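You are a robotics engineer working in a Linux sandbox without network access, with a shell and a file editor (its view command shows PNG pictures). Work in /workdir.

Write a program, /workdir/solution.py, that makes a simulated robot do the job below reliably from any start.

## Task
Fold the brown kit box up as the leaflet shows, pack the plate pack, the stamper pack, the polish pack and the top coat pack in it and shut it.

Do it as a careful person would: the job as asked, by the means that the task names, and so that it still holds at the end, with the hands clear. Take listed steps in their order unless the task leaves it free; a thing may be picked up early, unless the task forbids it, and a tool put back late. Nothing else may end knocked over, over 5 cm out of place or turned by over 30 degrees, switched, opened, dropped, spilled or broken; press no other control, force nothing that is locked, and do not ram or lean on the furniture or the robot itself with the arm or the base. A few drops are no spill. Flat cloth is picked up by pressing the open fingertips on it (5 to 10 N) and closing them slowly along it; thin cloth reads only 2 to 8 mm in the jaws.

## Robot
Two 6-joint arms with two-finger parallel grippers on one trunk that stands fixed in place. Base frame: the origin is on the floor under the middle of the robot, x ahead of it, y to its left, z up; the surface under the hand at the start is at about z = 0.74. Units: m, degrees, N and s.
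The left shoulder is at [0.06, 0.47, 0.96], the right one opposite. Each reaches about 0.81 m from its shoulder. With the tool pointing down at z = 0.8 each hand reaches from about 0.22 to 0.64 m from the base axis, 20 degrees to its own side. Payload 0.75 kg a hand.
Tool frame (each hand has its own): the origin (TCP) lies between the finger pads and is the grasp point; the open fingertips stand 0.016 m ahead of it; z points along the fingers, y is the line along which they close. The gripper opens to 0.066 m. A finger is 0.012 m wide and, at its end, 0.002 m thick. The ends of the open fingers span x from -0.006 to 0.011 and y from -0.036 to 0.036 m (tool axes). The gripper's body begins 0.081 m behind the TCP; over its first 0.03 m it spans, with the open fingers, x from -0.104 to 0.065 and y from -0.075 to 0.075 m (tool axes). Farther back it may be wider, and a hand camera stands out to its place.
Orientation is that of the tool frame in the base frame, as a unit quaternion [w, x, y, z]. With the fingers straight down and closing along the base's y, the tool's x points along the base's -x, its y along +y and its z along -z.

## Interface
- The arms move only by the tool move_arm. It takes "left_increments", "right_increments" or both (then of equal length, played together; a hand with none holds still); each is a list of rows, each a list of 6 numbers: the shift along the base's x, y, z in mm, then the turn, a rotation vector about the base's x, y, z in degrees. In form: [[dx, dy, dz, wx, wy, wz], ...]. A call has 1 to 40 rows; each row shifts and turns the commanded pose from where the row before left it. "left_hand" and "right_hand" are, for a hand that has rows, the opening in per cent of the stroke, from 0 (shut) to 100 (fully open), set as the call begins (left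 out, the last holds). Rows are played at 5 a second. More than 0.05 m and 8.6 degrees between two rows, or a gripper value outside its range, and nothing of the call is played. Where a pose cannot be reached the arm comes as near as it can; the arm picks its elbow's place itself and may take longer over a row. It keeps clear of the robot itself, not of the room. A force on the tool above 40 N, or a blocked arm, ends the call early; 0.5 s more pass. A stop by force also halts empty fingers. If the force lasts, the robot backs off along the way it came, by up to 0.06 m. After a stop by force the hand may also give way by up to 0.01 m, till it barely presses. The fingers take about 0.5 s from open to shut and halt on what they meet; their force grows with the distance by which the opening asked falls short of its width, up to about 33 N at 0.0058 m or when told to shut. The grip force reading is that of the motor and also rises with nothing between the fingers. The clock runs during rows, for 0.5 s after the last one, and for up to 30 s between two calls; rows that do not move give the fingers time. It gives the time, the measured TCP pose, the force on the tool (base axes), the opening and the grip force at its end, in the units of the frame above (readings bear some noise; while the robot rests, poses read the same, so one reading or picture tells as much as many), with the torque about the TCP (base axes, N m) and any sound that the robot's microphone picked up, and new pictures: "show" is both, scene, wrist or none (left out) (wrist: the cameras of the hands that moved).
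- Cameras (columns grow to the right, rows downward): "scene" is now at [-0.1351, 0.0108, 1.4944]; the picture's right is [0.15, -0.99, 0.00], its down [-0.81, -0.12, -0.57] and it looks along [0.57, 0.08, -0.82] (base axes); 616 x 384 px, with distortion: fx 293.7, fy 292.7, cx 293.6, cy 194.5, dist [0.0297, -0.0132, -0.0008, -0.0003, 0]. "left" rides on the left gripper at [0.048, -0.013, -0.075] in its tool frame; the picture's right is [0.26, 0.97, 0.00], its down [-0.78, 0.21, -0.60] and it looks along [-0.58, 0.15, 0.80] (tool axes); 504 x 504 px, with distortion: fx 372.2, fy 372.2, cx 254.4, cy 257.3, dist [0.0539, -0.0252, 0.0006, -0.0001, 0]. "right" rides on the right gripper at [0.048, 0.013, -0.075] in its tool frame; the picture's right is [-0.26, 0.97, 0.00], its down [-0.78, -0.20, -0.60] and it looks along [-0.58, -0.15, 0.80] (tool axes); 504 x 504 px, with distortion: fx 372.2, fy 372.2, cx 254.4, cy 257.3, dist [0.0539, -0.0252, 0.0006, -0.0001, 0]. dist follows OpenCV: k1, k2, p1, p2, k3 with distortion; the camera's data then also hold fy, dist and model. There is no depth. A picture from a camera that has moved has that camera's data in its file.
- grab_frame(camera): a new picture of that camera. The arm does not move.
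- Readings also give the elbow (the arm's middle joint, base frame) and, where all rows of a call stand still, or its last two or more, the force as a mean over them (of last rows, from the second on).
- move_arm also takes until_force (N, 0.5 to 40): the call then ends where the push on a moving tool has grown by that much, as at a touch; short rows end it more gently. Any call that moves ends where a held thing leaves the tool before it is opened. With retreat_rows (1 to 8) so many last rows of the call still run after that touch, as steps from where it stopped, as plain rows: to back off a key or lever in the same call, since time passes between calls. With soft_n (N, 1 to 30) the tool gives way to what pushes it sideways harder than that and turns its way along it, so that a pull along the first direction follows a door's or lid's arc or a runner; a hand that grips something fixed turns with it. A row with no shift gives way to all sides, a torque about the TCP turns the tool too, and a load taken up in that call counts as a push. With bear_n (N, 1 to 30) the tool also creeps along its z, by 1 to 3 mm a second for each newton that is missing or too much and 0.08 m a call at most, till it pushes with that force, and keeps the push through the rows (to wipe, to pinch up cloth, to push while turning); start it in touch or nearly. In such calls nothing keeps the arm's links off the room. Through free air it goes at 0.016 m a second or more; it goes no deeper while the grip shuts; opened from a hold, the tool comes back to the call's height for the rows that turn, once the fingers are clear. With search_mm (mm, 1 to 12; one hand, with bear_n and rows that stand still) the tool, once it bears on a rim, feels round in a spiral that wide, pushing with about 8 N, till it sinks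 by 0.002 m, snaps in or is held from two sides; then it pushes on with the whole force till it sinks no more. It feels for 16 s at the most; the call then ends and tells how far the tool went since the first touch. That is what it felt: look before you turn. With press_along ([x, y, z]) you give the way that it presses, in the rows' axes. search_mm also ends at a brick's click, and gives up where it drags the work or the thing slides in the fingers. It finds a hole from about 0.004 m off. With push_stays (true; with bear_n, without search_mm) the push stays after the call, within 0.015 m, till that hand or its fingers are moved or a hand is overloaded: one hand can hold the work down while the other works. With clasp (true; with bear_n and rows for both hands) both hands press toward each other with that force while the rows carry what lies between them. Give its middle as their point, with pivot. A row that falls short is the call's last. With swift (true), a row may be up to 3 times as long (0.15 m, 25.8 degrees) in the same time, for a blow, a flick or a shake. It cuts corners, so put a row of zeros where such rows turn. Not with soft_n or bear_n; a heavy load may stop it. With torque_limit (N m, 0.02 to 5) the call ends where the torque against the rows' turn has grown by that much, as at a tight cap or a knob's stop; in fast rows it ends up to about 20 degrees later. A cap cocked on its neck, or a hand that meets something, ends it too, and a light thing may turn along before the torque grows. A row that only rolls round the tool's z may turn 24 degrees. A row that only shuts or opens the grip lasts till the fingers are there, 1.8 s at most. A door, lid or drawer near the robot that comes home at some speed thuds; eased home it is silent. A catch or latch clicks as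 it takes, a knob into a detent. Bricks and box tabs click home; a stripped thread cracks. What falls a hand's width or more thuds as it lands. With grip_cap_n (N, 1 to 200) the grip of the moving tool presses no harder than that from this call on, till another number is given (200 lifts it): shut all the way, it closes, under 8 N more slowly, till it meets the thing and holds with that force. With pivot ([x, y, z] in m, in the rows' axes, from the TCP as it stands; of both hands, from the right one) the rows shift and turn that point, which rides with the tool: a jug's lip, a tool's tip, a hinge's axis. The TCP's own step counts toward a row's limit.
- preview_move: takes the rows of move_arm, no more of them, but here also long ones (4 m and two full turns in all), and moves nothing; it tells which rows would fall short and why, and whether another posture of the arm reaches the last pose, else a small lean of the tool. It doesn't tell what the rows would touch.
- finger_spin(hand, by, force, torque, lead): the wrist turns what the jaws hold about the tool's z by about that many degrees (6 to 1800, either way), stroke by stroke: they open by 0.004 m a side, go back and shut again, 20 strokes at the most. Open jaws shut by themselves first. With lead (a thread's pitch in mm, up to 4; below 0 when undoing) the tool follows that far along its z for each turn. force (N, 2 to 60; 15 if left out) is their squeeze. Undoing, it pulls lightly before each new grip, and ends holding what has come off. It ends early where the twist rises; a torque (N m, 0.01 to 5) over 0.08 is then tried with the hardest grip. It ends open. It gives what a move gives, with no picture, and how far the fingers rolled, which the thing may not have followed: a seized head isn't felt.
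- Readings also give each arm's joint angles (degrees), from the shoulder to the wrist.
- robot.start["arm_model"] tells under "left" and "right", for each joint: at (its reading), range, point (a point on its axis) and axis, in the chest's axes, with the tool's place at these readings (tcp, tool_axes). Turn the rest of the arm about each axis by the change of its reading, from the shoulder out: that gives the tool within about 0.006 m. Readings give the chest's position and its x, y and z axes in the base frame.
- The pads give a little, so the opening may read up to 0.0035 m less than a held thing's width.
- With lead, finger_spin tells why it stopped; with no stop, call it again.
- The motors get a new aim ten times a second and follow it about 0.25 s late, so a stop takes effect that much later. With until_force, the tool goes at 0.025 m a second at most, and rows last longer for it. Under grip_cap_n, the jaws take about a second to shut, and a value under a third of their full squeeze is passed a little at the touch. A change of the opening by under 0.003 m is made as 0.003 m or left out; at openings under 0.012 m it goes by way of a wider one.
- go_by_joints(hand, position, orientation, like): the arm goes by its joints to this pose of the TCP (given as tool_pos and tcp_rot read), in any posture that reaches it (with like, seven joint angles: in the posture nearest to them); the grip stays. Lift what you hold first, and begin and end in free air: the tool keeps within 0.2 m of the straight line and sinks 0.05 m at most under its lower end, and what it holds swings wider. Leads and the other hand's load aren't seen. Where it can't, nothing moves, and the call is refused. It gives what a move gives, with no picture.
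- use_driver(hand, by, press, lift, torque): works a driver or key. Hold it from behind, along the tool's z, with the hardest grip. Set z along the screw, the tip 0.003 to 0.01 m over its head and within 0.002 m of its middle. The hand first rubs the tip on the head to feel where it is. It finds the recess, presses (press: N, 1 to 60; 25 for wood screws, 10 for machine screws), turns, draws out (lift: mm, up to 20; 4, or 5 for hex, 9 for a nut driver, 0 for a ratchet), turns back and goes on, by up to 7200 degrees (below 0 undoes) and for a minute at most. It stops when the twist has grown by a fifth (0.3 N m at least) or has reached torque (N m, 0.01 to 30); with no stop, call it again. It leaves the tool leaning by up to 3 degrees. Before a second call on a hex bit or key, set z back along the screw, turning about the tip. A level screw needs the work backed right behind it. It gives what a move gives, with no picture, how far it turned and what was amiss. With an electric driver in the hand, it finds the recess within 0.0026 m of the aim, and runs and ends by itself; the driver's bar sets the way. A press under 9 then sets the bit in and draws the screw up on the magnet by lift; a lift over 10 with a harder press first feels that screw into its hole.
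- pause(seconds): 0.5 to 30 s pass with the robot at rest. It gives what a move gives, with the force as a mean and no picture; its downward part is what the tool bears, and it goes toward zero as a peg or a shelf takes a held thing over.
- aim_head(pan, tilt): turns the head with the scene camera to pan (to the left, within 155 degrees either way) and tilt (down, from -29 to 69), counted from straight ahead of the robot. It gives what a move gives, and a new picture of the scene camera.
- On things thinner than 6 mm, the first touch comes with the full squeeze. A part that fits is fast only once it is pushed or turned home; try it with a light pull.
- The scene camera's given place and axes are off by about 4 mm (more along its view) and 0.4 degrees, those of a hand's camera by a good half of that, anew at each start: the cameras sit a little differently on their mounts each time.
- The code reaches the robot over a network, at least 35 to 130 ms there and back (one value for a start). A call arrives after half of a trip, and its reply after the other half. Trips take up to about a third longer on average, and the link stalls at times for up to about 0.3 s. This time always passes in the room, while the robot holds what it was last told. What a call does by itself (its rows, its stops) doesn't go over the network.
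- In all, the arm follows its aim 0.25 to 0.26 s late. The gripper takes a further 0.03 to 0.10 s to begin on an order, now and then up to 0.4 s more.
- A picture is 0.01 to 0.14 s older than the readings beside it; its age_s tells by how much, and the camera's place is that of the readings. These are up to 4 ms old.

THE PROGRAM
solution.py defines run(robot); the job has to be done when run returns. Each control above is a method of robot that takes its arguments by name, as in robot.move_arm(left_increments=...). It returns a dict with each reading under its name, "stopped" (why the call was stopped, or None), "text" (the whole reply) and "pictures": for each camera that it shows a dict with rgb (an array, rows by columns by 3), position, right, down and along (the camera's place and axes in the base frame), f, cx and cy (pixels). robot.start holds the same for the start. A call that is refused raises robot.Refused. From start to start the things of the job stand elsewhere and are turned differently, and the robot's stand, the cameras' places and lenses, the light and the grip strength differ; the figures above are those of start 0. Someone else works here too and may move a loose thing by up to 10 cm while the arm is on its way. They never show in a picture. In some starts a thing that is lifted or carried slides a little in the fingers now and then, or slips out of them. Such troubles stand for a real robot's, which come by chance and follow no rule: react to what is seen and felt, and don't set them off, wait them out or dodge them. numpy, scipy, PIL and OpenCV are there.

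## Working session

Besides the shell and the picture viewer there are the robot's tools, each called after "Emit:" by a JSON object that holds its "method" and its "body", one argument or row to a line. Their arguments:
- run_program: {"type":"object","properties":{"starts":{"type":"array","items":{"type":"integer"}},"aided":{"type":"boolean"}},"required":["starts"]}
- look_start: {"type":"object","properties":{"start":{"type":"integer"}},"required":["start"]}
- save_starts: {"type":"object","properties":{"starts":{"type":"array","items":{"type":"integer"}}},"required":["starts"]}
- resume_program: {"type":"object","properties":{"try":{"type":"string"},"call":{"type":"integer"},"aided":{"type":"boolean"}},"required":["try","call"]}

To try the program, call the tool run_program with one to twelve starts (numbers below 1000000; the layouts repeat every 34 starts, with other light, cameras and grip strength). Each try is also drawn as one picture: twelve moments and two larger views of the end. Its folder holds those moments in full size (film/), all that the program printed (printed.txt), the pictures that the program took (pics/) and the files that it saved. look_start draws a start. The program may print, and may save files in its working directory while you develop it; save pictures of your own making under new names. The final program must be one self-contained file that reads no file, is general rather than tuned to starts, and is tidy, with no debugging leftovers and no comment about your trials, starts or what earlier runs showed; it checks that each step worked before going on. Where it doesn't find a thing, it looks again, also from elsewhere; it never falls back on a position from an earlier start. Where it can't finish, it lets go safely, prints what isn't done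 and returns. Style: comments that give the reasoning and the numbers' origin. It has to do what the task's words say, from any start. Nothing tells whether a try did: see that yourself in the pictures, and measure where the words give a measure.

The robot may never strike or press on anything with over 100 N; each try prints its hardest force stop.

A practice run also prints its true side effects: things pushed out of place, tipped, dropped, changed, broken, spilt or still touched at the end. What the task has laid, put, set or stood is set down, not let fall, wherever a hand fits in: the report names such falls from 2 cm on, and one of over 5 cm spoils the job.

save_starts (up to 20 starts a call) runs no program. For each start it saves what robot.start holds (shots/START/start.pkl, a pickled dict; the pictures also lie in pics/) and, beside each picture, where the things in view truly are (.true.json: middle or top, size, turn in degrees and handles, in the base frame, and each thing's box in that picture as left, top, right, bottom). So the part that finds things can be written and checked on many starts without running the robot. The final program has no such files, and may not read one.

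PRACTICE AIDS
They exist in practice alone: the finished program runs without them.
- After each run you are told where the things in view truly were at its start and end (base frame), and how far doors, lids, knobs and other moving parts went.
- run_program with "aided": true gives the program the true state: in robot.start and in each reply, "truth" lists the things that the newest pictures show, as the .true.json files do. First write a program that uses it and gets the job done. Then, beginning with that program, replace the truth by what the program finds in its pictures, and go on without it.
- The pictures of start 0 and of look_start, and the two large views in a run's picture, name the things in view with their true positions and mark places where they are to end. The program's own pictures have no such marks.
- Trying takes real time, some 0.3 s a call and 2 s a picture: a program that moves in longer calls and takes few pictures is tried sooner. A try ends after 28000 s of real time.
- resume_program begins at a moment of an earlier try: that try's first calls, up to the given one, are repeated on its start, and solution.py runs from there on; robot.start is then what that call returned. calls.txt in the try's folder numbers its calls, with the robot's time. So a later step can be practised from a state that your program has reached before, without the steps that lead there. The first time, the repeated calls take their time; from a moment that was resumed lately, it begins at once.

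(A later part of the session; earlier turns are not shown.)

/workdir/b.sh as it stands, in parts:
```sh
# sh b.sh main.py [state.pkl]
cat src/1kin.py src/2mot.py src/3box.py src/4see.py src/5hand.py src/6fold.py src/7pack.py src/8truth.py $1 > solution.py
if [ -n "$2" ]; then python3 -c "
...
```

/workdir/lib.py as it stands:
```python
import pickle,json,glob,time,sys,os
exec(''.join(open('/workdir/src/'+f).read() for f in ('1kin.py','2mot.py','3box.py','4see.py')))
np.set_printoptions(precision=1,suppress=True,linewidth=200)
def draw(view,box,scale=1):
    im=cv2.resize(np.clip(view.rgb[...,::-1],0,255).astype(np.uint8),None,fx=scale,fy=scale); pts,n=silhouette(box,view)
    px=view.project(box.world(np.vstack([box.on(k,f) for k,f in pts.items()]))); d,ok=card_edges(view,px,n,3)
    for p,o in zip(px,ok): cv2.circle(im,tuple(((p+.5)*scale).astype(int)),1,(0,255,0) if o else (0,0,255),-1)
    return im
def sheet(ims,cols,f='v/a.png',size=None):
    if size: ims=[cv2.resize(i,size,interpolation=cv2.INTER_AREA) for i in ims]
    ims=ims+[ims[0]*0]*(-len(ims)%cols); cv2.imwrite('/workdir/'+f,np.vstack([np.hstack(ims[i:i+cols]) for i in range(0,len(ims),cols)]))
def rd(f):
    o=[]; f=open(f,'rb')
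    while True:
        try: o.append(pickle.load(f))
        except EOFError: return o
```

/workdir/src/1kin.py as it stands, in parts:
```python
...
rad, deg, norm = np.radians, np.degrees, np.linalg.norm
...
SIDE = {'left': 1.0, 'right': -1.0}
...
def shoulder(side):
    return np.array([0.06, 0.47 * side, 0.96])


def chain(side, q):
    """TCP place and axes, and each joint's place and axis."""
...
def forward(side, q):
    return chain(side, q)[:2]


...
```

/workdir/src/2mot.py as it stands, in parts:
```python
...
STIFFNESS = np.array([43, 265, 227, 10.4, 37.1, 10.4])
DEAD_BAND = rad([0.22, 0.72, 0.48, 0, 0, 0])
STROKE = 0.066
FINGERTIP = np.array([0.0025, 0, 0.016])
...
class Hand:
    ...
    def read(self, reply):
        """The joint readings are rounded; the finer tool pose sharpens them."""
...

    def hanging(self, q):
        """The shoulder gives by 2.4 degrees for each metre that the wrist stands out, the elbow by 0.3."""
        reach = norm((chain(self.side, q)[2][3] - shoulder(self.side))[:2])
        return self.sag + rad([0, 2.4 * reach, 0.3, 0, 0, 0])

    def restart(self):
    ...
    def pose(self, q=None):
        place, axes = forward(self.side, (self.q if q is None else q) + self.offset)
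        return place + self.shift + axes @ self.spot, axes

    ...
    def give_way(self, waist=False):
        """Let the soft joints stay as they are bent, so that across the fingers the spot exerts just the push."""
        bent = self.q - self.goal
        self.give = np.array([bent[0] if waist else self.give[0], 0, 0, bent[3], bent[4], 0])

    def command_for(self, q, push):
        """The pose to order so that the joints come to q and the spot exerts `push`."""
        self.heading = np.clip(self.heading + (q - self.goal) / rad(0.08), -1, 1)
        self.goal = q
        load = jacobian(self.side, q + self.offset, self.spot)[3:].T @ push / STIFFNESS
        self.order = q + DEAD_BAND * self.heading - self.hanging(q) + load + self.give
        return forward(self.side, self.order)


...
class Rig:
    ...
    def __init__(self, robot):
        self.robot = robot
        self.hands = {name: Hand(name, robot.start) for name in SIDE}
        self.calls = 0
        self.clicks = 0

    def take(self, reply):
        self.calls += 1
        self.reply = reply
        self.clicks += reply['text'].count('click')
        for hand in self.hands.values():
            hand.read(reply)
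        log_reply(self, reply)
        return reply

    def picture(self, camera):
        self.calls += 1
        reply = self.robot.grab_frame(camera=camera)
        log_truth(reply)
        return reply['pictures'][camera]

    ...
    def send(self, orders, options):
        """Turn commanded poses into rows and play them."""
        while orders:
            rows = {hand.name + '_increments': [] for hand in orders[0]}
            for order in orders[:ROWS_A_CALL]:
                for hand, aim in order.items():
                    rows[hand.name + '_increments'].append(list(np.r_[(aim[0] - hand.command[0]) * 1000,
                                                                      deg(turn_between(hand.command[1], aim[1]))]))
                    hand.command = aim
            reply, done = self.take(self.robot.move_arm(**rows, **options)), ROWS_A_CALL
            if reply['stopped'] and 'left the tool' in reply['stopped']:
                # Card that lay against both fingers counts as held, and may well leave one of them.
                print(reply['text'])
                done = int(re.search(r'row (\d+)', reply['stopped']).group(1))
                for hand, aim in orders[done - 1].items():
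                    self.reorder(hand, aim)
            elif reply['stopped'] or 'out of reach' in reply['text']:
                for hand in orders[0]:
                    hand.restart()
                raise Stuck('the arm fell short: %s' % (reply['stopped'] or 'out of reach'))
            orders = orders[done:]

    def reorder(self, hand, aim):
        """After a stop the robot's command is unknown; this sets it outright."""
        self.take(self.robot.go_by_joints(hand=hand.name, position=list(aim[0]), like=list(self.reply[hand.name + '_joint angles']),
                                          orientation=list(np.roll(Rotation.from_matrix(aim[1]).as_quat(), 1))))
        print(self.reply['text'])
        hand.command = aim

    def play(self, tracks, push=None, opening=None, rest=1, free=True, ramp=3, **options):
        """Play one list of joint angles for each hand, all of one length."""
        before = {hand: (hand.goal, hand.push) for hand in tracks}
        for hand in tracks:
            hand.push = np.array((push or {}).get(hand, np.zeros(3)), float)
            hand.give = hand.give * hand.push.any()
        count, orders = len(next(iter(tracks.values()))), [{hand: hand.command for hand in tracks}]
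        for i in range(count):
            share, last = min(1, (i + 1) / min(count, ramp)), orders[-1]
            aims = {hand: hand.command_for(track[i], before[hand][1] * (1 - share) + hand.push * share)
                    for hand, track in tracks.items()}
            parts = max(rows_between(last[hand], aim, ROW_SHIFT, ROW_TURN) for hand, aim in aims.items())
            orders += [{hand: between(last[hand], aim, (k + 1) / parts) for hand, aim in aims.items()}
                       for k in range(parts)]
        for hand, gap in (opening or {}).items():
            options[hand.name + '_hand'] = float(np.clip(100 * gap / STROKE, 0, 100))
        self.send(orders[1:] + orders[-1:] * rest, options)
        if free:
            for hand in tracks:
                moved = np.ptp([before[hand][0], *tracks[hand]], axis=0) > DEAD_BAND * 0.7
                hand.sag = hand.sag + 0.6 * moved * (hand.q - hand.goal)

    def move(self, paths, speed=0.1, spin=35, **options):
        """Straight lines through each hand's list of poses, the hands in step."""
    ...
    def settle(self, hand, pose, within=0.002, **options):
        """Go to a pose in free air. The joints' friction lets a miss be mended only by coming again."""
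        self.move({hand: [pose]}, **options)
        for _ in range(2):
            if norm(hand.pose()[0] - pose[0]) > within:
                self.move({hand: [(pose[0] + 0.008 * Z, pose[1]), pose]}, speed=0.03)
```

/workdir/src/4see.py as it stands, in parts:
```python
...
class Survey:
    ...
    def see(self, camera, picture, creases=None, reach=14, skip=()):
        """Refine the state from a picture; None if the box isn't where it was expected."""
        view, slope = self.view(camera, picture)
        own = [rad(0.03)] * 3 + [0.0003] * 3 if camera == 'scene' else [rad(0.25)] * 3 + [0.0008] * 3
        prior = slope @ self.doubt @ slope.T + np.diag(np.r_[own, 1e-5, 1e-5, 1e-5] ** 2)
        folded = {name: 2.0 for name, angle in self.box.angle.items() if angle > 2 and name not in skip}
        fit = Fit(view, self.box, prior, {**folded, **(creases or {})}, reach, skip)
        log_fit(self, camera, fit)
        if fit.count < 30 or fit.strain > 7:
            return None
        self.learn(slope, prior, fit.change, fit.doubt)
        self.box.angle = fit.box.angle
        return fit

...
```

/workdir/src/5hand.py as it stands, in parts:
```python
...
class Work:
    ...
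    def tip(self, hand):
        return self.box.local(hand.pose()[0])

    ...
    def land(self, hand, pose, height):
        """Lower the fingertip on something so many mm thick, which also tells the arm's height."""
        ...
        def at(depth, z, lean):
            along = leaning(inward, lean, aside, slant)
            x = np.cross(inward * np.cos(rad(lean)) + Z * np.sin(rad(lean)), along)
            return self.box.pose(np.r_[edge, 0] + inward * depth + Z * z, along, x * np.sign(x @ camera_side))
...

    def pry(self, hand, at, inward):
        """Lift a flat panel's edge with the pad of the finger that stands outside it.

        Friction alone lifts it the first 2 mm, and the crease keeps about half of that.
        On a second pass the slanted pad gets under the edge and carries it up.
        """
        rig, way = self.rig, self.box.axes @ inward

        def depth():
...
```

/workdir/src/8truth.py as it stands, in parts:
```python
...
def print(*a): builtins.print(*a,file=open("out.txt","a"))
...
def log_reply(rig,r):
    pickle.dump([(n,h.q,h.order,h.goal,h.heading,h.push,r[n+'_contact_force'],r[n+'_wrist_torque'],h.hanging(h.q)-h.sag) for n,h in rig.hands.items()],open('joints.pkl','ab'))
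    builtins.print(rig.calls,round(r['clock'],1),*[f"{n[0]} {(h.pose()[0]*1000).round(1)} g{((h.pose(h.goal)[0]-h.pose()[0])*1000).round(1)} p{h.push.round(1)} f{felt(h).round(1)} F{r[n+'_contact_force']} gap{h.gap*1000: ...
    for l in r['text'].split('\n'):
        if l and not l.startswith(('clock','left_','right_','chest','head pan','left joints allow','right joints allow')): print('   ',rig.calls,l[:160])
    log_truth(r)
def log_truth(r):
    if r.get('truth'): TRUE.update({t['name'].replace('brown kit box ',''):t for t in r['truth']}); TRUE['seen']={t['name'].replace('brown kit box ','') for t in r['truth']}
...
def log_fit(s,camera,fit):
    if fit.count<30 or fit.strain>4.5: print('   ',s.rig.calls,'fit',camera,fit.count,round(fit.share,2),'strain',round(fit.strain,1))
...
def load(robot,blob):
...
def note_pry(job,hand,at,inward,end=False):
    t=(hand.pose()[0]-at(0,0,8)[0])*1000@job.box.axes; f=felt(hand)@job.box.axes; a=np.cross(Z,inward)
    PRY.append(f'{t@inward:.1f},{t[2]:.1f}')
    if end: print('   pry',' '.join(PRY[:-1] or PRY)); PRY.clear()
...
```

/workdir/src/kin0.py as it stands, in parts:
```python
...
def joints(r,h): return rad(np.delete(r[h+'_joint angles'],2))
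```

View /workdir/start0/pics/000_scene.png

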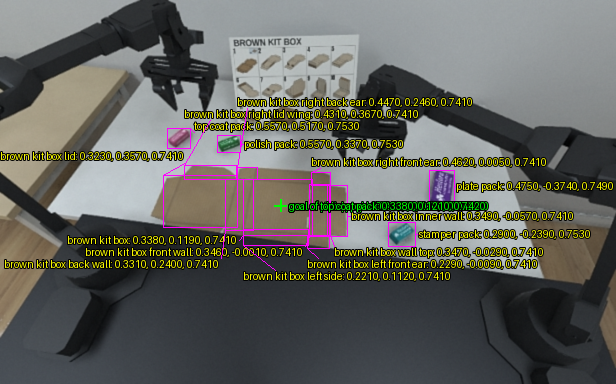

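```bash
cd /workdir; ls; ls runs | tail -12; ls runs/055*/ ; ls v; cat shots/2/pics/000_scene.true.json | python3 -c "
import json,sys
for t in json.load(sys.stdin): print(json.dumps(t)[:400])"; cat dry.py; cat t5.py
```

```text
__pycache__
b.sh
dry.py
fit1.pkl
fit1.py
geo.py
lib.py
mont.py
mos.py
o.sh
ortho.py
pics
poses.pkl
reg.py
reg2.py
reg3.py
runs
shots
solution.py
src
start0
t1.py
t2.py
t3.py
t4.py
t5.py
t6.py
t7.py
t8.py
top.py
top2.py
v
048_start16
049_start16
050_start16
051_start16
052_start16
053_start16
054_start16
055_start16
056_start15
056_start18
056_start20
056_start3
backears.pkl
backwall.pkl
calls.txt
film
film.png
joints.pkl
locked.pkl
out.txt
pics
printed.txt
solution.py
trace.txt
wings.pkl
a.png
b.png
m0.png
m1.png
m2.png
m3.png
"time_s"
"things"
"""Kinematic dry run: reach and clearances.  from dry import *; job=make(edge,mirror); ...; report()"""
import pickle,sys
from scipy.spatial import cKDTree
exec(''.join(open('/workdir/src/'+f).read() for f in ('1kin.py','2mot.py','3box.py','4see.py','5hand.py','6fold.py','7pack.py')))
np.set_printoptions(precision=1,suppress=True,linewidth=200)
def note(*a): pass
def save(*a): pass
def peek(*a): pass
def note_pry(*a): pass
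def log_reply(*a): pass
def true_angle(*a): return 0
def blk(x,y,z,s=12):
    g=np.stack(np.meshgrid(*[np.linspace(a,b,max(2,int((b-a)/s)+1)) for a,b in (x,y,z)]),-1).reshape(-1,3); return g
BODY=np.vstack([blk((-45,25),(-78,78),(-108,-75)),blk((-104,-45),(-40,40),(-140,-80)),blk((40,65),(-28,28),(-95,-60)),blk((-30,30),(-30,30),(-210,-108),20)])
def fingers(g):
    o=[]
    for d in np.arange(0,92,5.):
        k=min(d,66)/66
        for s in(1,-1):
            for x in np.linspace(-2.5-32*k,7.5+17*k,4):
                for y in (g/2+.07*d,g/2+2+.42*min(d,70)): o.append((x,s*y,16-d))
    return np.array(o)
def cloud(h,q,g):
    p,R,pts,_=chain(h.side,q); f=fingers(g*1000)
    arm=np.vstack([np.linspace(pts[0],pts[2],12),np.linspace(pts[2],pts[3],12)])
    return p+f/1000@R.T, p+BODY/1000@R.T, arm
LOG={}; TAG=['']
def low(k,v):
    d=LOG.setdefault(TAG[0],{}); d[k]=min(d.get(k,1e9),v)
def tag(t): TAG[0]=t
def check(job):
    c={h:cloud(h,h.q,h.gap) for h in job.rig.hands.values()}; a,b=c.values()
    A,B=np.vstack(a[:2]),np.vstack(b[:2]); tA,tB=cKDTree(A),cKDTree(B)
    low('hands',1000*min(tA.query(B)[0].min(),tA.query(b[2])[0].min()-.033,tB.query(a[2])[0].min()-.033,cKDTree(a[2]).query(b[2])[0].min()-.066))
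    for h,(f,body,arm) in c.items():
        n='F' if h is job.F else 'L'; P=np.vstack([f,body])
        low('table',1000*(min(body[:,2].min(),arm[:,2].min()-.033)-TABLE))
        d=np.maximum(P[:,0]-.15,P[:,2]-.89); low('deck',1000*d.min())
        s=(np.abs(P[:,1]-.1)<.35)&(P[:,2]<TABLE+.22)
        if s.any(): low('leaflet',1000*(job.edge+.42+.25*(P[s,2]-TABLE)-P[s,0]).min())
        low('J'+n,deg(min((h.q-LOWEST).min(),(HIGHEST-h.q).min())))
        Q=job.box.local(P)
        for name,ang in job.box.angle.items():
            m,sh=job.box.placing(name)
            if abs(m[2,2])>.99 and sh[2]<5 or name in job.moving: continue
            q=(Q-sh)@m; e=np.maximum((q[:,:2]@HULLS[name][:,:2].T+HULLS[name][:,2]).max(1),0); dd=np.hypot(e,q[:,2]).min()
            if dd<12: low(n+':'+name,dd)
class Dry(Job):
    moving=()
    def look(s,*a,**k): return True
    def find_box(s,*a,**k): pass
    def land(s,hand,pose,height,*a,**k): s.rig.move({hand:[(np.r_[pose[0][:2],TABLE+height/1000],pose[1])]}); return height
    def measure(s,name,angles,*a,**k): s.box.angle[name]=s.rest.get(name,s.rest.get(name.split()[-1],0)); return s.box.angle[name]
class DryRig(Rig):
    def play(s,tracks,push=None,opening=None,**k):
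        for h,g in (opening or {}).items(): h.gap=g
        for i in range(len(next(iter(tracks.values())))):
            for h,t in tracks.items():
                if np.abs(t[i]-h.q).max()>rad(25): print('JUMP',TAG[0],h.name,deg(t[i]-h.q))
                h.q=h.goal=h.order=t[i]; h.push=np.array((push or {}).get(h,np.zeros(3)),float)
            check(s.job)
    def wait(s,t): pass
    def picture(s,c): return None
class R0: start=pickle.load(open('/workdir/shots/15/start.pkl','rb'))
def make(edge=.25,mirror=-1,x=.42,y=.1,**angles):
    j=Dry.__new__(Dry); j.rig=DryRig(R0); j.rig.job=j; j.rig.reply=R0.start; j.edge=edge; j.box=Box(x,y*-mirror,0,mirror); j.survey=Survey(j.rig,j.box)
    j.F,j.L=(j.rig.hands[n] for n in (('left','right') if mirror<0 else ('right','left')))
    for h in j.rig.hands.values(): h.sag=h.sag*0; h.felt=(lambda h=h: h.push)
    j.rest={'side':82,'ear':75}; j.box.angle.update({k.replace('_',' '):v for k,v in angles.items()}); j.park(j.F,j.L); LOG.clear(); return j
def report():
    lim={'hands':40,'table':20,'deck':25,'leaflet':40,'JF':4,'JL':4}
    print(' | '.join(t+': '+o for t,d in LOG.items() if (o:=' '.join(f'{k}={v:.0f}' for k,v in d.items() if v<lim.get(k,99)))))
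    LOG.clear()
from dry import *
import dry
Dry.pry=lambda s,h,at,i: s.rig.move({h:[at(-9,0,6),at(0,20,22)]}) or True
_sl=Dry.slide
def sl(s,*a):
    m=s.moving; s.moving=list(PANELS); _sl(s,*a); s.moving=m
Dry.slide=sl
for dry.YW,dry.VW,dry.SL,dry.V0,dry.YF in ((.2,225,25,190,.14),(.18,215,25,180,.12),(.16,215,25,180,.14)):
 for edge in (.19,.32):
  for mirror in (-1,):
        j=make(edge,mirror,max(.42,edge+.12),far_side=89,near_side=89,far_front_ear=89,near_front_ear=89,front=90,top=90,inner=90); box=j.box
        j.rig.reply=dict(j.rig.reply,text=''); j.rest.update(wing=99,flap=78)
        try:
            j.back_ears(); j.back_wall(); j.wings_and_flap()
        except Stuck as e: print(TAG,e)
        for d in LOG.values():
            for k in list(d):
                if k in('F:front','F:top','F:inner') or 'front ear' in k: d.pop(k)
        print(dry.YW,dry.VW,dry.SL,edge,mirror,end=' '); report()
```

```bash
cd /workdir; python3 -c "
import json
for t in json.load(open('shots/2/pics/000_scene.true.json'))['things']: print(json.dumps(t)[:420])" | awk 'NR<=4 || /pack|flap|lid\"/'; tail -40 runs/055*/out.txt | cut -c1-220; cat runs/055*/printed.txt | tail -5 | cut -c1-600
```

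```text
{"name": "brown kit box", "centre": [0.48, 0.026, 0.741], "size": [0.182, 0.189, 0.002], "yaw": 162.0, "tilt": 0, "foot_top_z": [0.74, 0.742], "box": [266, 126, 335, 180]}
{"name": "plate pack", "centre": [0.418, -0.348, 0.751], "size": [0.125, 0.055, 0.018], "yaw": -13.0, "tilt": 3, "foot_top_z": [0.74, 0.762], "box": [404, 153, 427, 190]}
{"name": "brown kit box inside", "top": [0.479, 0.025, 0.742], "size": [0.156, 0.156], "yaw": 162.0}
{"name": "stamper pack", "centre": [0.548, -0.433, 0.753], "size": [0.06, 0.032, 0.026], "yaw": 16.0, "tilt": 0, "foot_top_z": [0.74, 0.766], "box": [427, 132, 446, 151]}
{"name": "polish pack", "centre": [0.439, 0.443, 0.753], "size": [0.07, 0.028, 0.026], "yaw": -129.0, "tilt": 0, "foot_top_z": [0.74, 0.766], "box": [167, 142, 189, 162]}
{"name": "top coat pack", "centre": [0.525, 0.33, 0.753], "size": [0.07, 0.028, 0.026], "yaw": 140.0, "tilt": 0, "foot_top_z": [0.74, 0.766], "box": [205, 125, 227, 144]}
{"name": "brown kit box lid", "centre": [0.407, -0.2, 0.741], "moves": "turns", "axis": [-0.95, 0.31, 0.0], "pivot": [0.435, -0.114, 0.741], "now": 0.0, "shut_open": [90.0, 0.0], "box": [335, 146, 403, 204]}
{"name": "brown kit box lid flap", "centre": [0.372, -0.308, 0.741], "handles": [[0.368, -0.322, 0.741]], "moves": "turns", "axis": [-0.95, 0.31, 0.0], "pivot": [0.379, -0.287, 0.741], "now": -0.0, "shut_open": [90.0, 0.0], "box": [392, 162, 411, 205]}
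459 655s flat 
462 660s found 0.86  | 435 168 0 / 420 169 1
465 662s found 0.87 top=91/87 inner=91/92 | 431 179 -0 / 416 180 0
469 666s tray free 
470 667s SAVE backwall 
   pry -2.7 z0.7 f2.7,0.1 | -2.5 z3.5 f1.8,-0.2 | -2.3 z1.0 f1.0,0.9 | -2.8 z2.2 f0.9,0.6 | 2.5 z22.3 f2.1,-1.3
500 713s held nbe=80/82? nw=0/155 | 429 180 -0 / 417 179 0
506 719s measured near wing nw=92 | 429 179 0 / 417 179 0
519 744s found 0.69 front=93/90? ns=88/89 | 378 126 -2 / 364 127 -2
522 747s found 0.69  | 377 134 -2 / 363 134 -2
525 750s found 0.70 top=93/87 inner=94/92 fs=93/89 | 372 126 -0 / 358 126 0
   pry -10.4 z0.6 f2.7,0.1 | -4.8 z3.3 f1.4,0.0 | -0.5 z0.6 f-0.7,0.0 | 0.9 z1.2 f1.6,-0.3 | 12.8 z19.4 f0.8,-0.4
   pry 0.5 z0.8 f1.1,0.2 | 1.4 z3.6 f1.7,-0.0 | 0.7 z1.4 f0.0,-0.1 | 0.9 z1.6 f1.7,-0.3 | 10.4 z18.0 f0.4,-0.1
574 819s held fs=89 | 372 120 0 / 358 127 0
580 824s measured far wing front=92/90? top=91/87? ffe=86/90? fw=-5/1 | 371 126 0 / 358 127 0
   pry -4.8 z1.0 f2.6,0.1 | 1.4 z4.2 f1.8,-0.0 | 0.6 z1.3 f-0.1,-0.1 | 1.4 z1.5 f1.6,-0.3 | 11.8 z18.6 f0.7,-0.3
603 861s held  | 371 123 0 / 359 127 0
609 866s measured far wing front=90/90? top=89/87? | 371 127 1 / 359 127 0
   pry -1.8 z1.4 f-0.4,0.3 | 1.7 z3.3 f1.9,0.1 | 0.4 z1.4 f-0.1,0.3 | 1.9 z3.8 f1.8,-0.0 | 8.1 z21.3 f0.5,0.2
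633 903s held fw=-6/8 | 371 124 0 / 361 126 -1
639 908s measured far wing fw=-2/8 | 373 126 -0 / 361 126 -1
   pry 2.5 z1.6 f-0.1,0.3 | 3.0 z3.7 f1.4,-0.0 | 2.0 z2.0 f-0.5,-0.1 | 3.9 z2.0 f0.5,0.3 | 10.8 z18.8 f2.2,-0.4
660 943s held front=90? top=87 ffe=85/90? fw=-2/153 | 373 125 -0 / 362 126 -1
666 949s measured far wing fw=90/90 | 373 128 -0 / 362 126 -1
   pry -11.4 z0.8 f3.1,-0.3 | -2.6 z2.8 f1.4,0.4 | -10.1 z0.7 f2.8,-0.0 | -6.4 z1.1 f1.9,-0.3 | 0.6 z19.9 f6.3,-0.4
691 989s held  | 370 126 -1 / 361 126 -1
697 995s measured flap flap=5/0 fw=88/90 | 375 127 -1 / 361 126 -1
   pry -10.2 z0.7 f2.4,0.4 | 0.9 z3.7 f-1.1,1.4 | -9.4 z0.8 f1.7,0.9 | -9.1 z0.9 f1.8,1.2 | 4.8 z19.1 f0.7,-0.4
720 1032s held  | 371 126 -1 / 361 126 -1
726 1037s measured flap  | 375 127 -1 / 361 126 -1
   pry -2.9 z1.0 f1.5,-0.8 | 1.6 z4.6 f-0.7,-0.8 | -8.8 z1.0 f3.0,-0.1 | -3.7 z2.0 f-0.4,-1.0 | 2.3 z21.0 f6.7,0.4
748 1073s held  | 371 126 -1 / 361 126 -1
754 1079s measured flap flap=8/0 | 375 127 -1 / 361 126 -1
   pry -8.6 z0.9 f2.7,0.2 | 2.2 z4.2 f1.0,-1.0 | -9.1 z0.7 f2.8,0.0 | -4.5 z1.6 f-1.3,0.8 | 3.7 z21.6 f3.0,0.0
779 1117s held  | 371 127 -1 / 361 126 -1
785 1123s measured flap flap=4/0 | 375 127 -2 / 361 126 -1
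   pry -10.0 z0.8 f1.9,1.3 | -4.1 z2.4 f1.8,-0.1 | -8.3 z0.7 f1.8,0.5 | -3.9 z1.2 f-0.2,0.2 | 3.0 z20.5 f5.8,0.1
807 1158s held  | 371 126 -1 / 361 126 -1
813 1164s measured flap  | 374 127 -2 / 361 126 -1
816 1168s SAVE wings  | 374 127 -2 / 361 127 -1awk: cmd. line:1: warning: regexp escape sequence `\"' is not a known regexp operator
```

View /workdir/runs/055_start16/film.png

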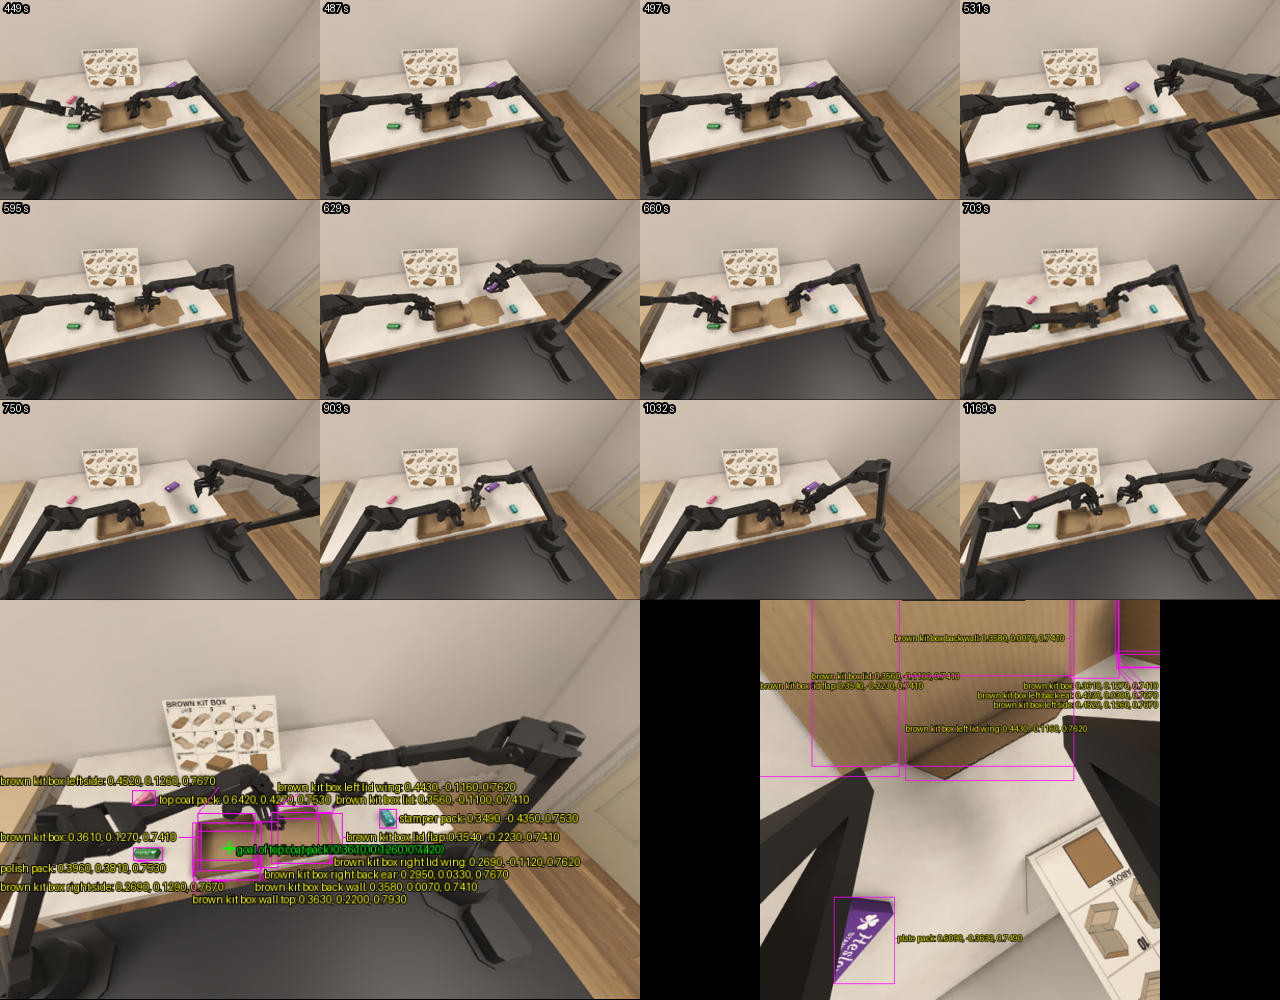

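```bash
cd /workdir; for s in 15 3 18 20; do echo == $s; grep -v -e 'found' -e landed runs/056_start$s/out.txt | cut -c1-200; done
```

```text
== 15
17 32s edge 0.232  | 420 82 -13 / 408 76 -13
   pry -7.4,2.8 -4.9,2.7 -3.5,2.9 -0.2,2.9 -0.0,3.0 -0.1,2.9 -0.0,3.1 -0.0,3.1 0.0,3.3 -0.1,3.8 -0.2,4.3 0.0,4.3
   pry -0.6,3.1 0.3,3.9 0.2,4.2
   pry 4.0,22.9
66 94s far side True TRUE 24.1
   pry -2.3,2.0 -2.1,2.1 -2.2,2.2 -2.0,2.3 -2.0,2.3 -1.9,2.3 -1.8,2.4 -1.7,2.8 -1.1,3.1 -1.0,3.3 -0.9,3.4 -0.7,3.7 -0.7,4.3
   pry -1.2,2.9 -0.9,2.4 -0.9,2.4 -0.8,2.4 -0.7,2.4 -0.4,2.3 -0.0,2.3 0.1,2.2 0.5,2.3 0.8,2.5 1.0,3.0
   pry 29.6,29.4
125 160s near side True TRUE -0.0
   pry -0.5,2.1 -0.4,2.1 -0.2,2.0 -0.3,2.0 -0.2,2.0 0.1,2.0 0.2,2.1 0.2,2.1 0.3,2.1 0.3,2.3 0.3,2.6 0.3,2.8 0.3,3.0 0.4,3.9
   pry 0.2,2.7 0.3,2.7
   pry 3.4,16.9
154 187s near side True TRUE 0.1
   pry -0.5,2.1 -0.4,2.2 -0.4,2.3 -0.3,2.4 -0.3,2.5 -0.3,2.5 -0.3,2.8 -0.2,2.9 -0.2,3.5 -0.2,3.6 -0.0,4.2
   pry -0.3,2.7 -0.1,2.6
   pry 2.1,17.3
180 213s near side True TRUE 18.2
   pry -5.9,-0.7 -0.3,-0.5 0.1,-0.3 0.2,-0.3 0.4,-0.2 0.5,-0.1 0.4,-0.1 0.5,0.2 0.7,1.4
   pry -0.7,0.0 1.0,0.0 1.2,0.0
   pry 4.6,17.8
228 274s front True TRUE 8.5
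   pry -0.4,0.5 -0.1,0.8 -0.0,0.9 -0.0,1.5
   pry 0.0,0.2 0.1,0.2
   pry 3.1,17.2
247 293s front True TRUE 8.2
   pry -0.8,0.2 -0.6,0.2 -0.4,0.3 -0.3,0.6 -0.2,1.3 -0.2,1.6 -0.2,2.3
   pry -0.1,0.2 0.3,0.2
   pry 4.9,18.3
269 315s front True TRUE 11.8
   pry -0.7,1.6 -0.7,1.6 -0.7,1.6 -0.6,1.7 -0.6,1.6 -0.6,1.6 -0.4,1.8 -0.4,1.7 -0.1,1.8 -0.0,1.9 -0.1,1.8 -0.0,2.1 -0.0,2.8 0.0,3.3
   pry 0.5,1.8 0.6,1.9 0.8,2.2
   pry 3.1,16.2
316 369s near wing True TRUE 20.7
   pry -0.0,2.1 0.2,2.3 0.2,2.5 0.5,2.4 0.5,2.8 0.6,3.2 0.2,4.0
   pry -0.5,1.9 0.1,2.3
   pry 4.2,19.0
360 426s far wing True TRUE 23.9
   pry -0.4,0.4 -0.1,0.4 -0.0,0.4 0.2,0.3 0.1,0.4 0.2,0.7 0.3,1.0 0.8,2.3
   pry -0.3,-0.1 0.2,0.0 0.1,-0.1 0.0,-0.0 -0.0,0.0 -0.1,0.5
   pry 6.5,21.6
390 458s flap True TRUE 33.4
== 3
17 32s edge 0.256  | 426 55 -17 / 416 59 -17
   pry -6.6,2.7 0.2,3.0 0.5,3.4 0.5,3.8 0.6,4.2 2.7,4.8 9.1,4.7 17.2,4.8
   pry -5.8,2.9 0.3,3.0 0.4,3.2
   pry 18.4,19.8
68 99s far side True TRUE -0.0
   pry -7.0,2.6 0.6,2.7 0.9,2.6 0.9,2.7 0.8,2.8 1.1,3.3 1.1,3.8 1.0,5.3
   pry -0.8,2.6 0.5,2.7 0.7,2.8
   pry 5.0,22.2
92 121s far side True TRUE 23.8
   pry -2.1,2.5 -2.0,2.7 -1.9,2.5 -1.9,2.5 -2.0,2.6 -2.0,2.7 -1.8,3.4 -1.7,3.8 -1.7,3.9 -1.7,4.4
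   pry -2.0,2.1 -1.9,2.2 -1.7,2.3 -1.6,2.3 -1.7,2.2 -1.6,2.3 -1.5,2.3 -1.1,2.1 -0.5,2.1 0.0,2.1 0.5,2.1 0.9,2.0 1.6,2.2 2.0,2.3 2.7,2.4 3.0,3.3
   pry 16.9,29.1
154 188s near side True TRUE 37.4
   pry -1.0,-0.2 0.1,-0.1 0.2,0.0 0.3,0.0 0.4,0.1 0.4,0.3 0.4,0.4 0.4,0.8 0.6,0.9 0.8,1.2 0.8,2.4
   pry 0.9,0.2 1.4,0.2
   pry 7.7,17.8
203 247s front True TRUE 9.9
   pry -0.3,0.3 0.0,0.7 0.1,1.2 0.3,2.2
   pry 0.2,0.2 0.6,0.3
   pry 3.6,16.4
223 267s front True TRUE 7.9
   pry -0.1,0.3 -0.3,1.1 -0.1,1.1 -0.1,2.1
   pry -0.1,0.2 0.1,0.4
   pry 6.9,19.3
244 289s front True TRUE 10.0
   pry -1.9,-1.0 -1.8,-0.8 -1.7,-0.8 -1.8,-0.8 -1.9,-0.7 -1.9,-0.4 -1.9,-0.2 -1.8,-0.3 -1.7,-0.2 -1.7,-0.0 -1.7,0.9
   pry -1.0,-0.7 -0.8,-0.6
   pry 2.1,14.2
292 342s near wing True TRUE 21.3
   pry -1.9,1.8 -0.7,1.9 -0.6,2.1 -0.6,2.2 -0.6,3.1 -0.3,3.8 -0.6,4.5
   pry -1.2,2.0 -0.8,4.0
   pry 17.8,17.7
340 404s far wing True TRUE -0.0
   pry -0.3,2.4 -0.3,2.6 -0.3,2.6 -0.3,2.6 -0.2,2.8 -0.2,3.1 0.0,3.3 -0.1,4.4
   pry -0.7,2.1 -0.4,2.6
   pry 2.8,18.9
364 428s far wing True TRUE 23.9
   pry -1.8,-0.8 -1.5,-0.7 -1.5,-0.7 -1.4,-0.5 -1.4,-0.4 -1.3,0.5 -1.1,1.0 -1.2,2.0
   pry -3.3,-0.4 -1.7,-0.3 -1.6,-0.2 -1.2,0.0 -1.4,0.1 -1.7,-0.4 -1.7,-0.4 -1.6,-0.0 -1.7,0.9
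   pry 5.1,22.3
397 461s flap True TRUE 31.8
== 18
17 33s edge 0.252  | 445 107 -16 / 438 108 -17
   pry -3.4,2.6 -1.7,2.5 -1.6,2.4 -1.6,2.7 -1.5,3.0 -1.3,3.2 -1.2,3.8 -1.3,5.1
   pry -2.7,2.6 -1.6,2.7 -1.6,2.7
   pry 8.9,23.0
69 102s far side True TRUE 3.8
   pry -3.4,2.3 -0.5,2.6 -0.4,2.8 -0.4,2.9 -0.3,3.0 -0.3,3.2 -0.3,3.4 -0.2,3.5 -0.3,3.7 -0.3,3.9 -0.2,4.1
   pry -1.3,2.4 0.6,3.2 0.7,4.9
   pry 6.9,22.0
96 127s far side True TRUE 29.5
   pry -1.7,2.0 -1.4,2.1 -1.4,2.2 -1.4,2.3 -1.3,2.6 -1.2,2.8 -1.2,2.9 -1.2,3.1 -1.3,3.2 -1.0,3.3 -1.1,3.4 -0.9,3.9
   pry -0.9,3.0 -0.6,2.7
   pry 2.0,18.6
147 188s near side True TRUE 18.8
   pry -1.3,-0.7 -1.0,-0.3 -0.8,0.0 -0.6,0.1 -0.5,0.2 -0.4,0.3 -0.4,2.0
   pry -0.0,-0.3 0.2,-0.2
   pry 3.0,17.3
189 243s front True TRUE 8.4
   pry -1.6,0.2 -1.5,0.3 -1.3,0.5 -1.1,0.7 -1.0,1.0 -0.6,2.1
   pry -0.8,0.1 -0.6,0.2
   pry 3.3,17.4
210 264s front True TRUE 11.3
   pry -1.6,-0.1 -1.5,-0.1 -1.7,0.1 -1.6,0.4 -1.5,1.4 -1.5,2.5
   pry -1.6,-0.2 -1.4,-0.0 -1.4,0.1 -1.2,0.0 -1.2,0.2 -1.2,0.1 -0.9,0.6
   pry 14.1,25.8
237 291s front True TRUE 12.7
   pry -0.0,1.6 -0.0,1.4 0.0,1.4 0.0,1.4 0.0,1.4 0.0,1.6 0.0,1.4 0.1,1.5 0.1,1.5 0.1,1.5 0.1,1.7 0.2,2.1 0.3,1.7 0.3,1.9 0.4,2.1 0.3,2.5 0.4,3.0 0.6,4.1
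   pry 0.2,1.6 0.3,1.6 0.4,1.7 0.4,1.8
   pry 1.8,14.4
296 358s near wing True TRUE 18.3
   pry -4.1,1.9 -1.5,2.4 -1.5,2.6 -1.5,2.8 3.5,5.2 10.4,4.9
   pry -2.3,2.4 -1.8,4.4
   pry 17.4,17.2
344 423s far wing True TRUE 0.1
   pry -1.6,1.8 -1.4,2.0 -1.4,2.2 -1.3,2.6 -1.3,2.8 -1.3,2.9 -1.3,2.9 -1.3,3.0 -1.3,3.2 -1.5,4.5
   pry -3.5,2.2 -1.8,2.3 -1.4,2.5
   pry 2.9,20.1
373 453s far wing True TRUE 25.4
   pry -1.4,0.3 -1.0,0.4 -0.9,0.5 -0.6,0.2 -0.3,0.6 0.7,0.5 0.8,0.6 0.9,0.6 0.9,0.6 8.0,4.5 14.2,4.7
   pry -3.2,-0.1 0.5,-0.0 1.0,0.1
   pry 11.7,20.6
404 486s flap True TRUE 0.9
   pry -0.8,0.2 -0.8,0.4 -0.5,0.5 -0.5,0.5 -0.5,0.6 -0.5,0.8 -0.4,1.3 0.0,2.1
   pry -2.8,-0.1 -0.5,0.1 -0.3,0.3
   pry 8.0,18.0
429 512s flap True TRUE 3.3
   pry -0.6,-0.2 -0.4,-0.1 -0.4,0.1 -0.5,0.4 -0.2,2.1
   pry -3.0,0.0 0.1,0.4 0.3,0.5
   pry 5.8,17.6
450 533s flap True TRUE 28.9
== 20
17 33s edge 0.252  | 468 -135 16 / 464 -134 16
   pry -3.6,2.7 -0.6,2.8 -0.6,2.8 -0.4,2.9 -0.4,3.0 -0.5,3.2 -0.4,3.8 -0.3,4.1 -0.6,4.5
   pry -1.0,3.0 -0.6,3.2
   pry 2.9,21.4
65 98s far side True TRUE 22.6
   pry -1.5,2.4 -1.3,2.4 -1.2,2.4 -1.2,2.4 -1.2,2.5 -1.2,2.5 -1.1,2.3 -0.9,2.3 -0.8,2.4 -0.5,2.5 -0.5,3.2 -0.1,3.5 -0.2,4.9
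   pry -0.6,2.7 -0.6,2.3 -0.5,2.2 -0.3,2.2 0.3,2.4 0.4,2.4 1.0,2.4 1.4,2.4 2.1,2.6 2.5,2.6 2.8,2.5 3.1,3.2
   pry 35.1,29.1
131 175s near side True TRUE 0.5
   pry -0.4,2.5 -0.3,2.3 -0.3,2.4 0.1,2.3 0.3,2.4 0.4,2.4 0.6,2.2 0.8,2.3 0.8,2.4 0.9,2.7 1.1,2.8 1.3,3.0 1.3,4.3
   pry 1.0,2.5 1.3,3.0
   pry 24.0,22.1
159 202s near side True TRUE 1.0
   pry -1.2,3.1 -0.9,3.0 -0.9,3.1 -0.9,3.1 -0.9,3.3 -0.9,3.4 -0.9,3.5 -0.8,3.5 -0.8,3.7 -0.7,3.8
   pry -1.3,2.9 -1.1,3.0
   pry 1.3,20.1
185 229s near side True TRUE 20.8
   pry -3.5,-0.2 0.9,-0.0 1.1,-0.0 1.2,-0.0 1.2,0.3 1.5,0.2 1.5,0.3 1.6,0.4 1.7,0.8 1.8,0.9 1.9,1.1 1.9,2.1
   pry 2.4,0.1 2.8,-0.1 2.6,0.1 2.8,0.1 2.9,0.2
   pry 9.5,21.8
231 285s front True TRUE 13.8
   pry -0.9,2.5 -0.7,2.7 -0.7,2.8 -0.7,2.9 -0.9,3.3 -0.9,3.3 -1.0,3.4
   pry -1.5,1.8 -1.2,1.9 -1.2,1.9 -1.2,1.8 -1.0,2.0 -1.0,1.9 -1.0,1.9 -1.1,2.4
   pry 5.4,23.6
277 340s near wing True TRUE 32.3
   pry -0.8,1.7 -0.5,2.8 -0.2,3.0 -0.5,3.1 5.1,3.5 12.0,4.0
   pry -1.0,1.9 7.7,3.4 15.6,4.3
   pry 33.2,22.4
326 407s far wing True TRUE 0.1
   pry -0.7,1.9 -0.2,2.4 -0.0,2.9 -0.3,3.3
   pry -3.4,1.7 -0.9,2.3 -0.5,3.0
   pry 2.9,19.5
348 431s far wing True TRUE 24.8
   pry 0.3,0.1 0.5,0.3 0.7,0.4 0.7,0.6 0.6,0.7 0.5,0.8 0.3,1.3
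   pry -1.7,-0.1 0.2,0.0 0.2,-0.0 0.3,0.0 0.2,-0.0 0.1,0.1
   pry 5.1,20.3
377 462s flap True TRUE 29.2
```

```bash
cd /workdir; cat > t9.py <<'E'
from lib import *
np.set_printoptions(precision=2,suppress=True,linewidth=200)
for d in sorted(glob.glob('runs/056*'))+['runs/055_start16']:
    J=rd(d+'/joints.pkl')
    for k in (0,1):
        rows=[r[k] for r in J]; side=SIDE[rows[0][0]]; out=[]
        for j in (0,1,2):
            A=[];b=[]
            for p,r in zip(rows,rows[1:]):
                n,q,order,goal,head,push,F,T,hang=r
                if push.any() or abs(head[j])<1 or abs(q[j]-p[1][j])<rad(1) or forward(side,q)[0][2]<.765: continue
                reach=norm((chain(side,q)[2][3]-shoulder(side))[:2])
                A.append([1,head[j],reach-.42,head[j]*(reach-.42)]); b.append(deg(q[j]-order[j]-hang[j]))
            A=np.array(A);b=np.array(b); x=np.linalg.lstsq(A,b,rcond=None)[0]; x2=np.linalg.lstsq(A[:,:2],b,rcond=None)[0]
            out.append(f'J{j+1} n{len(b)} {x} sd{np.std(b-A@x):.2f}/{np.std(b-A[:,:2]@x2):.2f}')
        print(d[-7:],rows[0][0][0],' | '.join(out))
E
python3 t9.py
```

```text
start15 l J1 n24 [-0.01 -0.16 -0.64  0.42] sd0.16/0.18 | J2 n42 [ 0.34 -0.7   1.01 -1.65] sd0.15/0.23 | J3 n37 [ 0.04 -0.62 -1.26  0.18] sd0.19/0.21
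start15 r J1 n20 [-0.03 -0.26  0.59  0.85] sd0.13/0.14 | J2 n42 [ 0.03 -0.66  0.73 -1.18] sd0.15/0.19 | J3 n37 [ 0.33 -0.54 -1.09  0.77] sd0.22/0.23
start18 l J1 n23 [ 0.19 -0.17 -1.59  0.18] sd0.22/0.27 | J2 n48 [ 0.65 -0.66  1.76 -1.85] sd0.23/0.32 | J3 n41 [-0.17 -0.65 -5.43  1.44] sd0.40/0.58
start18 r J1 n23 [ 0.13 -0.19 -0.05  0.73] sd0.17/0.19 | J2 n50 [ 0.22 -0.71  1.29 -1.06] sd0.24/0.28 | J3 n47 [-0.11 -0.55 -2.05  0.75] sd0.41/0.44
start20 l J1 n29 [-0.03 -0.25  0.52  1.04] sd0.18/0.20 | J2 n49 [ 0.04 -0.65  0.26 -1.94] sd0.26/0.30 | J3 n48 [ 0.15 -0.54  0.49 -0.09] sd0.40/0.40
start20 r J1 n17 [ 0.04 -0.16 -0.1   0.57] sd0.18/0.19 | J2 n31 [ 0.13 -0.63  1.08 -0.67] sd0.25/0.28 | J3 n29 [ 0.42 -0.67 -1.18  0.61] sd0.39/0.40
_start3 l J1 n23 [-0.02 -0.16 -0.82  0.64] sd0.21/0.24 | J2 n44 [ 0.5  -0.64  0.2  -1.65] sd0.24/0.28 | J3 n44 [ 0.01 -0.44 -1.04 -0.99] sd0.35/0.38
_start3 r J1 n18 [ 0.17 -0.11 -1.08  0.37] sd0.24/0.27 | J2 n32 [ 0.19 -0.75  2.02 -0.36] sd0.29/0.35 | J3 n32 [ 0.28 -0.61 -1.2   0.77] sd0.47/0.48
start16 l J1 n4 [ 0.07 -0.35 -0.53  0.51] sd0.34/0.34 | J2 n14 [ 0.39 -0.75  0.46  0.31] sd0.09/0.09 | J3 n13 [-0.3  -0.45  0.88 -0.32] sd0.22/0.23
start16 r J1 n48 [-0.33 -0.29  0.78  0.45] sd0.19/0.21 | J2 n119 [ 0.45 -0.72  1.74 -0.62] sd0.26/0.31 | J3 n91 [-0.82 -0.5  -3.45 -0.37] sd0.32/0.44
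```

```bash
cd /workdir; cp src/6fold.py src/old6fold2.py; cp src/5hand.py src/old5hand.py
python3 - <<'E'
import re
p='src/2mot.py'; s=open(p).read()
s=s.replace("DEAD_BAND = rad([0.22, 0.72, 0.48, 0, 0, 0])\n","")
s=s.replace('''    def hanging(self, q):
        """The shoulder gives by 2.4 degrees for each metre that the wrist stands out, the elbow by 0.3."""
        reach = norm((chain(self.side, q)[2][3] - shoulder(self.side))[:2])
        return self.sag + rad([0, 2.4 * reach, 0.3, 0, 0, 0])
''','''    def reach(self, q):
        return norm((chain(self.side, q)[2][3] - shoulder(self.side))[:2])

    def hanging(self, q):
        """Sag and friction are fits of the readings against the commands, by how far out the wrist stands."""
        return self.sag + rad([0, 3.2 * self.reach(q) - 0.1, 0.85 - 1.2 * self.reach(q), 0, 0, 0])

    def dead_band(self, q):
        return rad([0.2, 0.14 + 1.3 * self.reach(q), 0.55, 0, 0, 0])
''')
s=s.replace("q + DEAD_BAND * self.heading","q + self.dead_band(q) * self.heading").replace("> DEAD_BAND * 0.7","> hand.dead_band(hand.q) * 0.7")
s=s.replace("        log_reply(self, reply)\n","        log_reply(self, reply)  #D\n").replace("        log_truth(reply)\n","        log_truth(reply)  #D\n")
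s=s.replace("                print(reply['text'])\n","                print(reply['text'])  #D\n").replace("        print(self.reply['text'])\n","        print(self.reply['text'])  #D\n")
s=s.replace("        self.calls = 0\n","        self.calls = 0  #D\n").replace("        self.calls += 1\n","        self.calls += 1  #D\n")
open(p,'w').write(s)
p='src/4see.py'; s=open(p).read()
s=s.replace("        log_fit(self, camera, fit)\n","        log_fit(self, camera, fit)  #D\n")
open(p,'w').write(s)
p='src/5hand.py'; s=open(p).read()
s=s[:s.index("    def pry(self")]+'''    def pry(self, hand, at, inward, force):
        """Lift a flat panel's edge with the pad of the finger that stands outside it.

        Friction alone lifts it the first 2 mm, and the crease keeps about half of that.
        On a second pass the slanted pad gets under the edge and carries it up.
        """
        rig, way = self.rig, self.box.axes @ inward

        def depth():
            return (hand.pose()[0] - at(0, 0, 8)[0]) @ way * 1000

        def raise_edge(start, lean, height, edge=None, unstuck=None):
            """Gives the height ordered last, that at which the tip left the table, and its depth there."""
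            rig.settle(hand, at(start, 6, lean), within=0.004, speed=0.03)
            floor = self.land(hand, at(start, 0, lean), 0)
            z, met, before = floor - 1.8, depth(), depth()
            for _ in range(20):
                rig.move({hand: [at(start, z, lean)]}, free=False, rest=0, push={hand: way * force})
                note_pry(self, hand, at, inward)  #D
                # As the table lets go of the tip, the push slides it in. It is raised only once it has stopped.
                sliding, before = depth() > before + 0.8, depth()
                hand.give_way(waist=sliding)
                risen = self.tip(hand)[2] - floor
                if risen < 0.6:
                    leaving = z
                if risen < 1.2:
                    met = before
                if before > min(met + 3, 9) or (risen > height and not sliding):
                    break
                if not sliding:
                    # The joints' friction holds the tip down for some mm more, and meanwhile the blank creeps.
                    z = max(z + (0.8 if risen > 0.3 else 1.2), unstuck - 1 if edge and before > edge - 1 else z)
            note_pry(self, hand, at, inward, True)  #D
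            return z, leaving, met if before <= min(met + 3, 9) else None

'''
open(p,'w').write(s)
E
```

```text
(no output)
```

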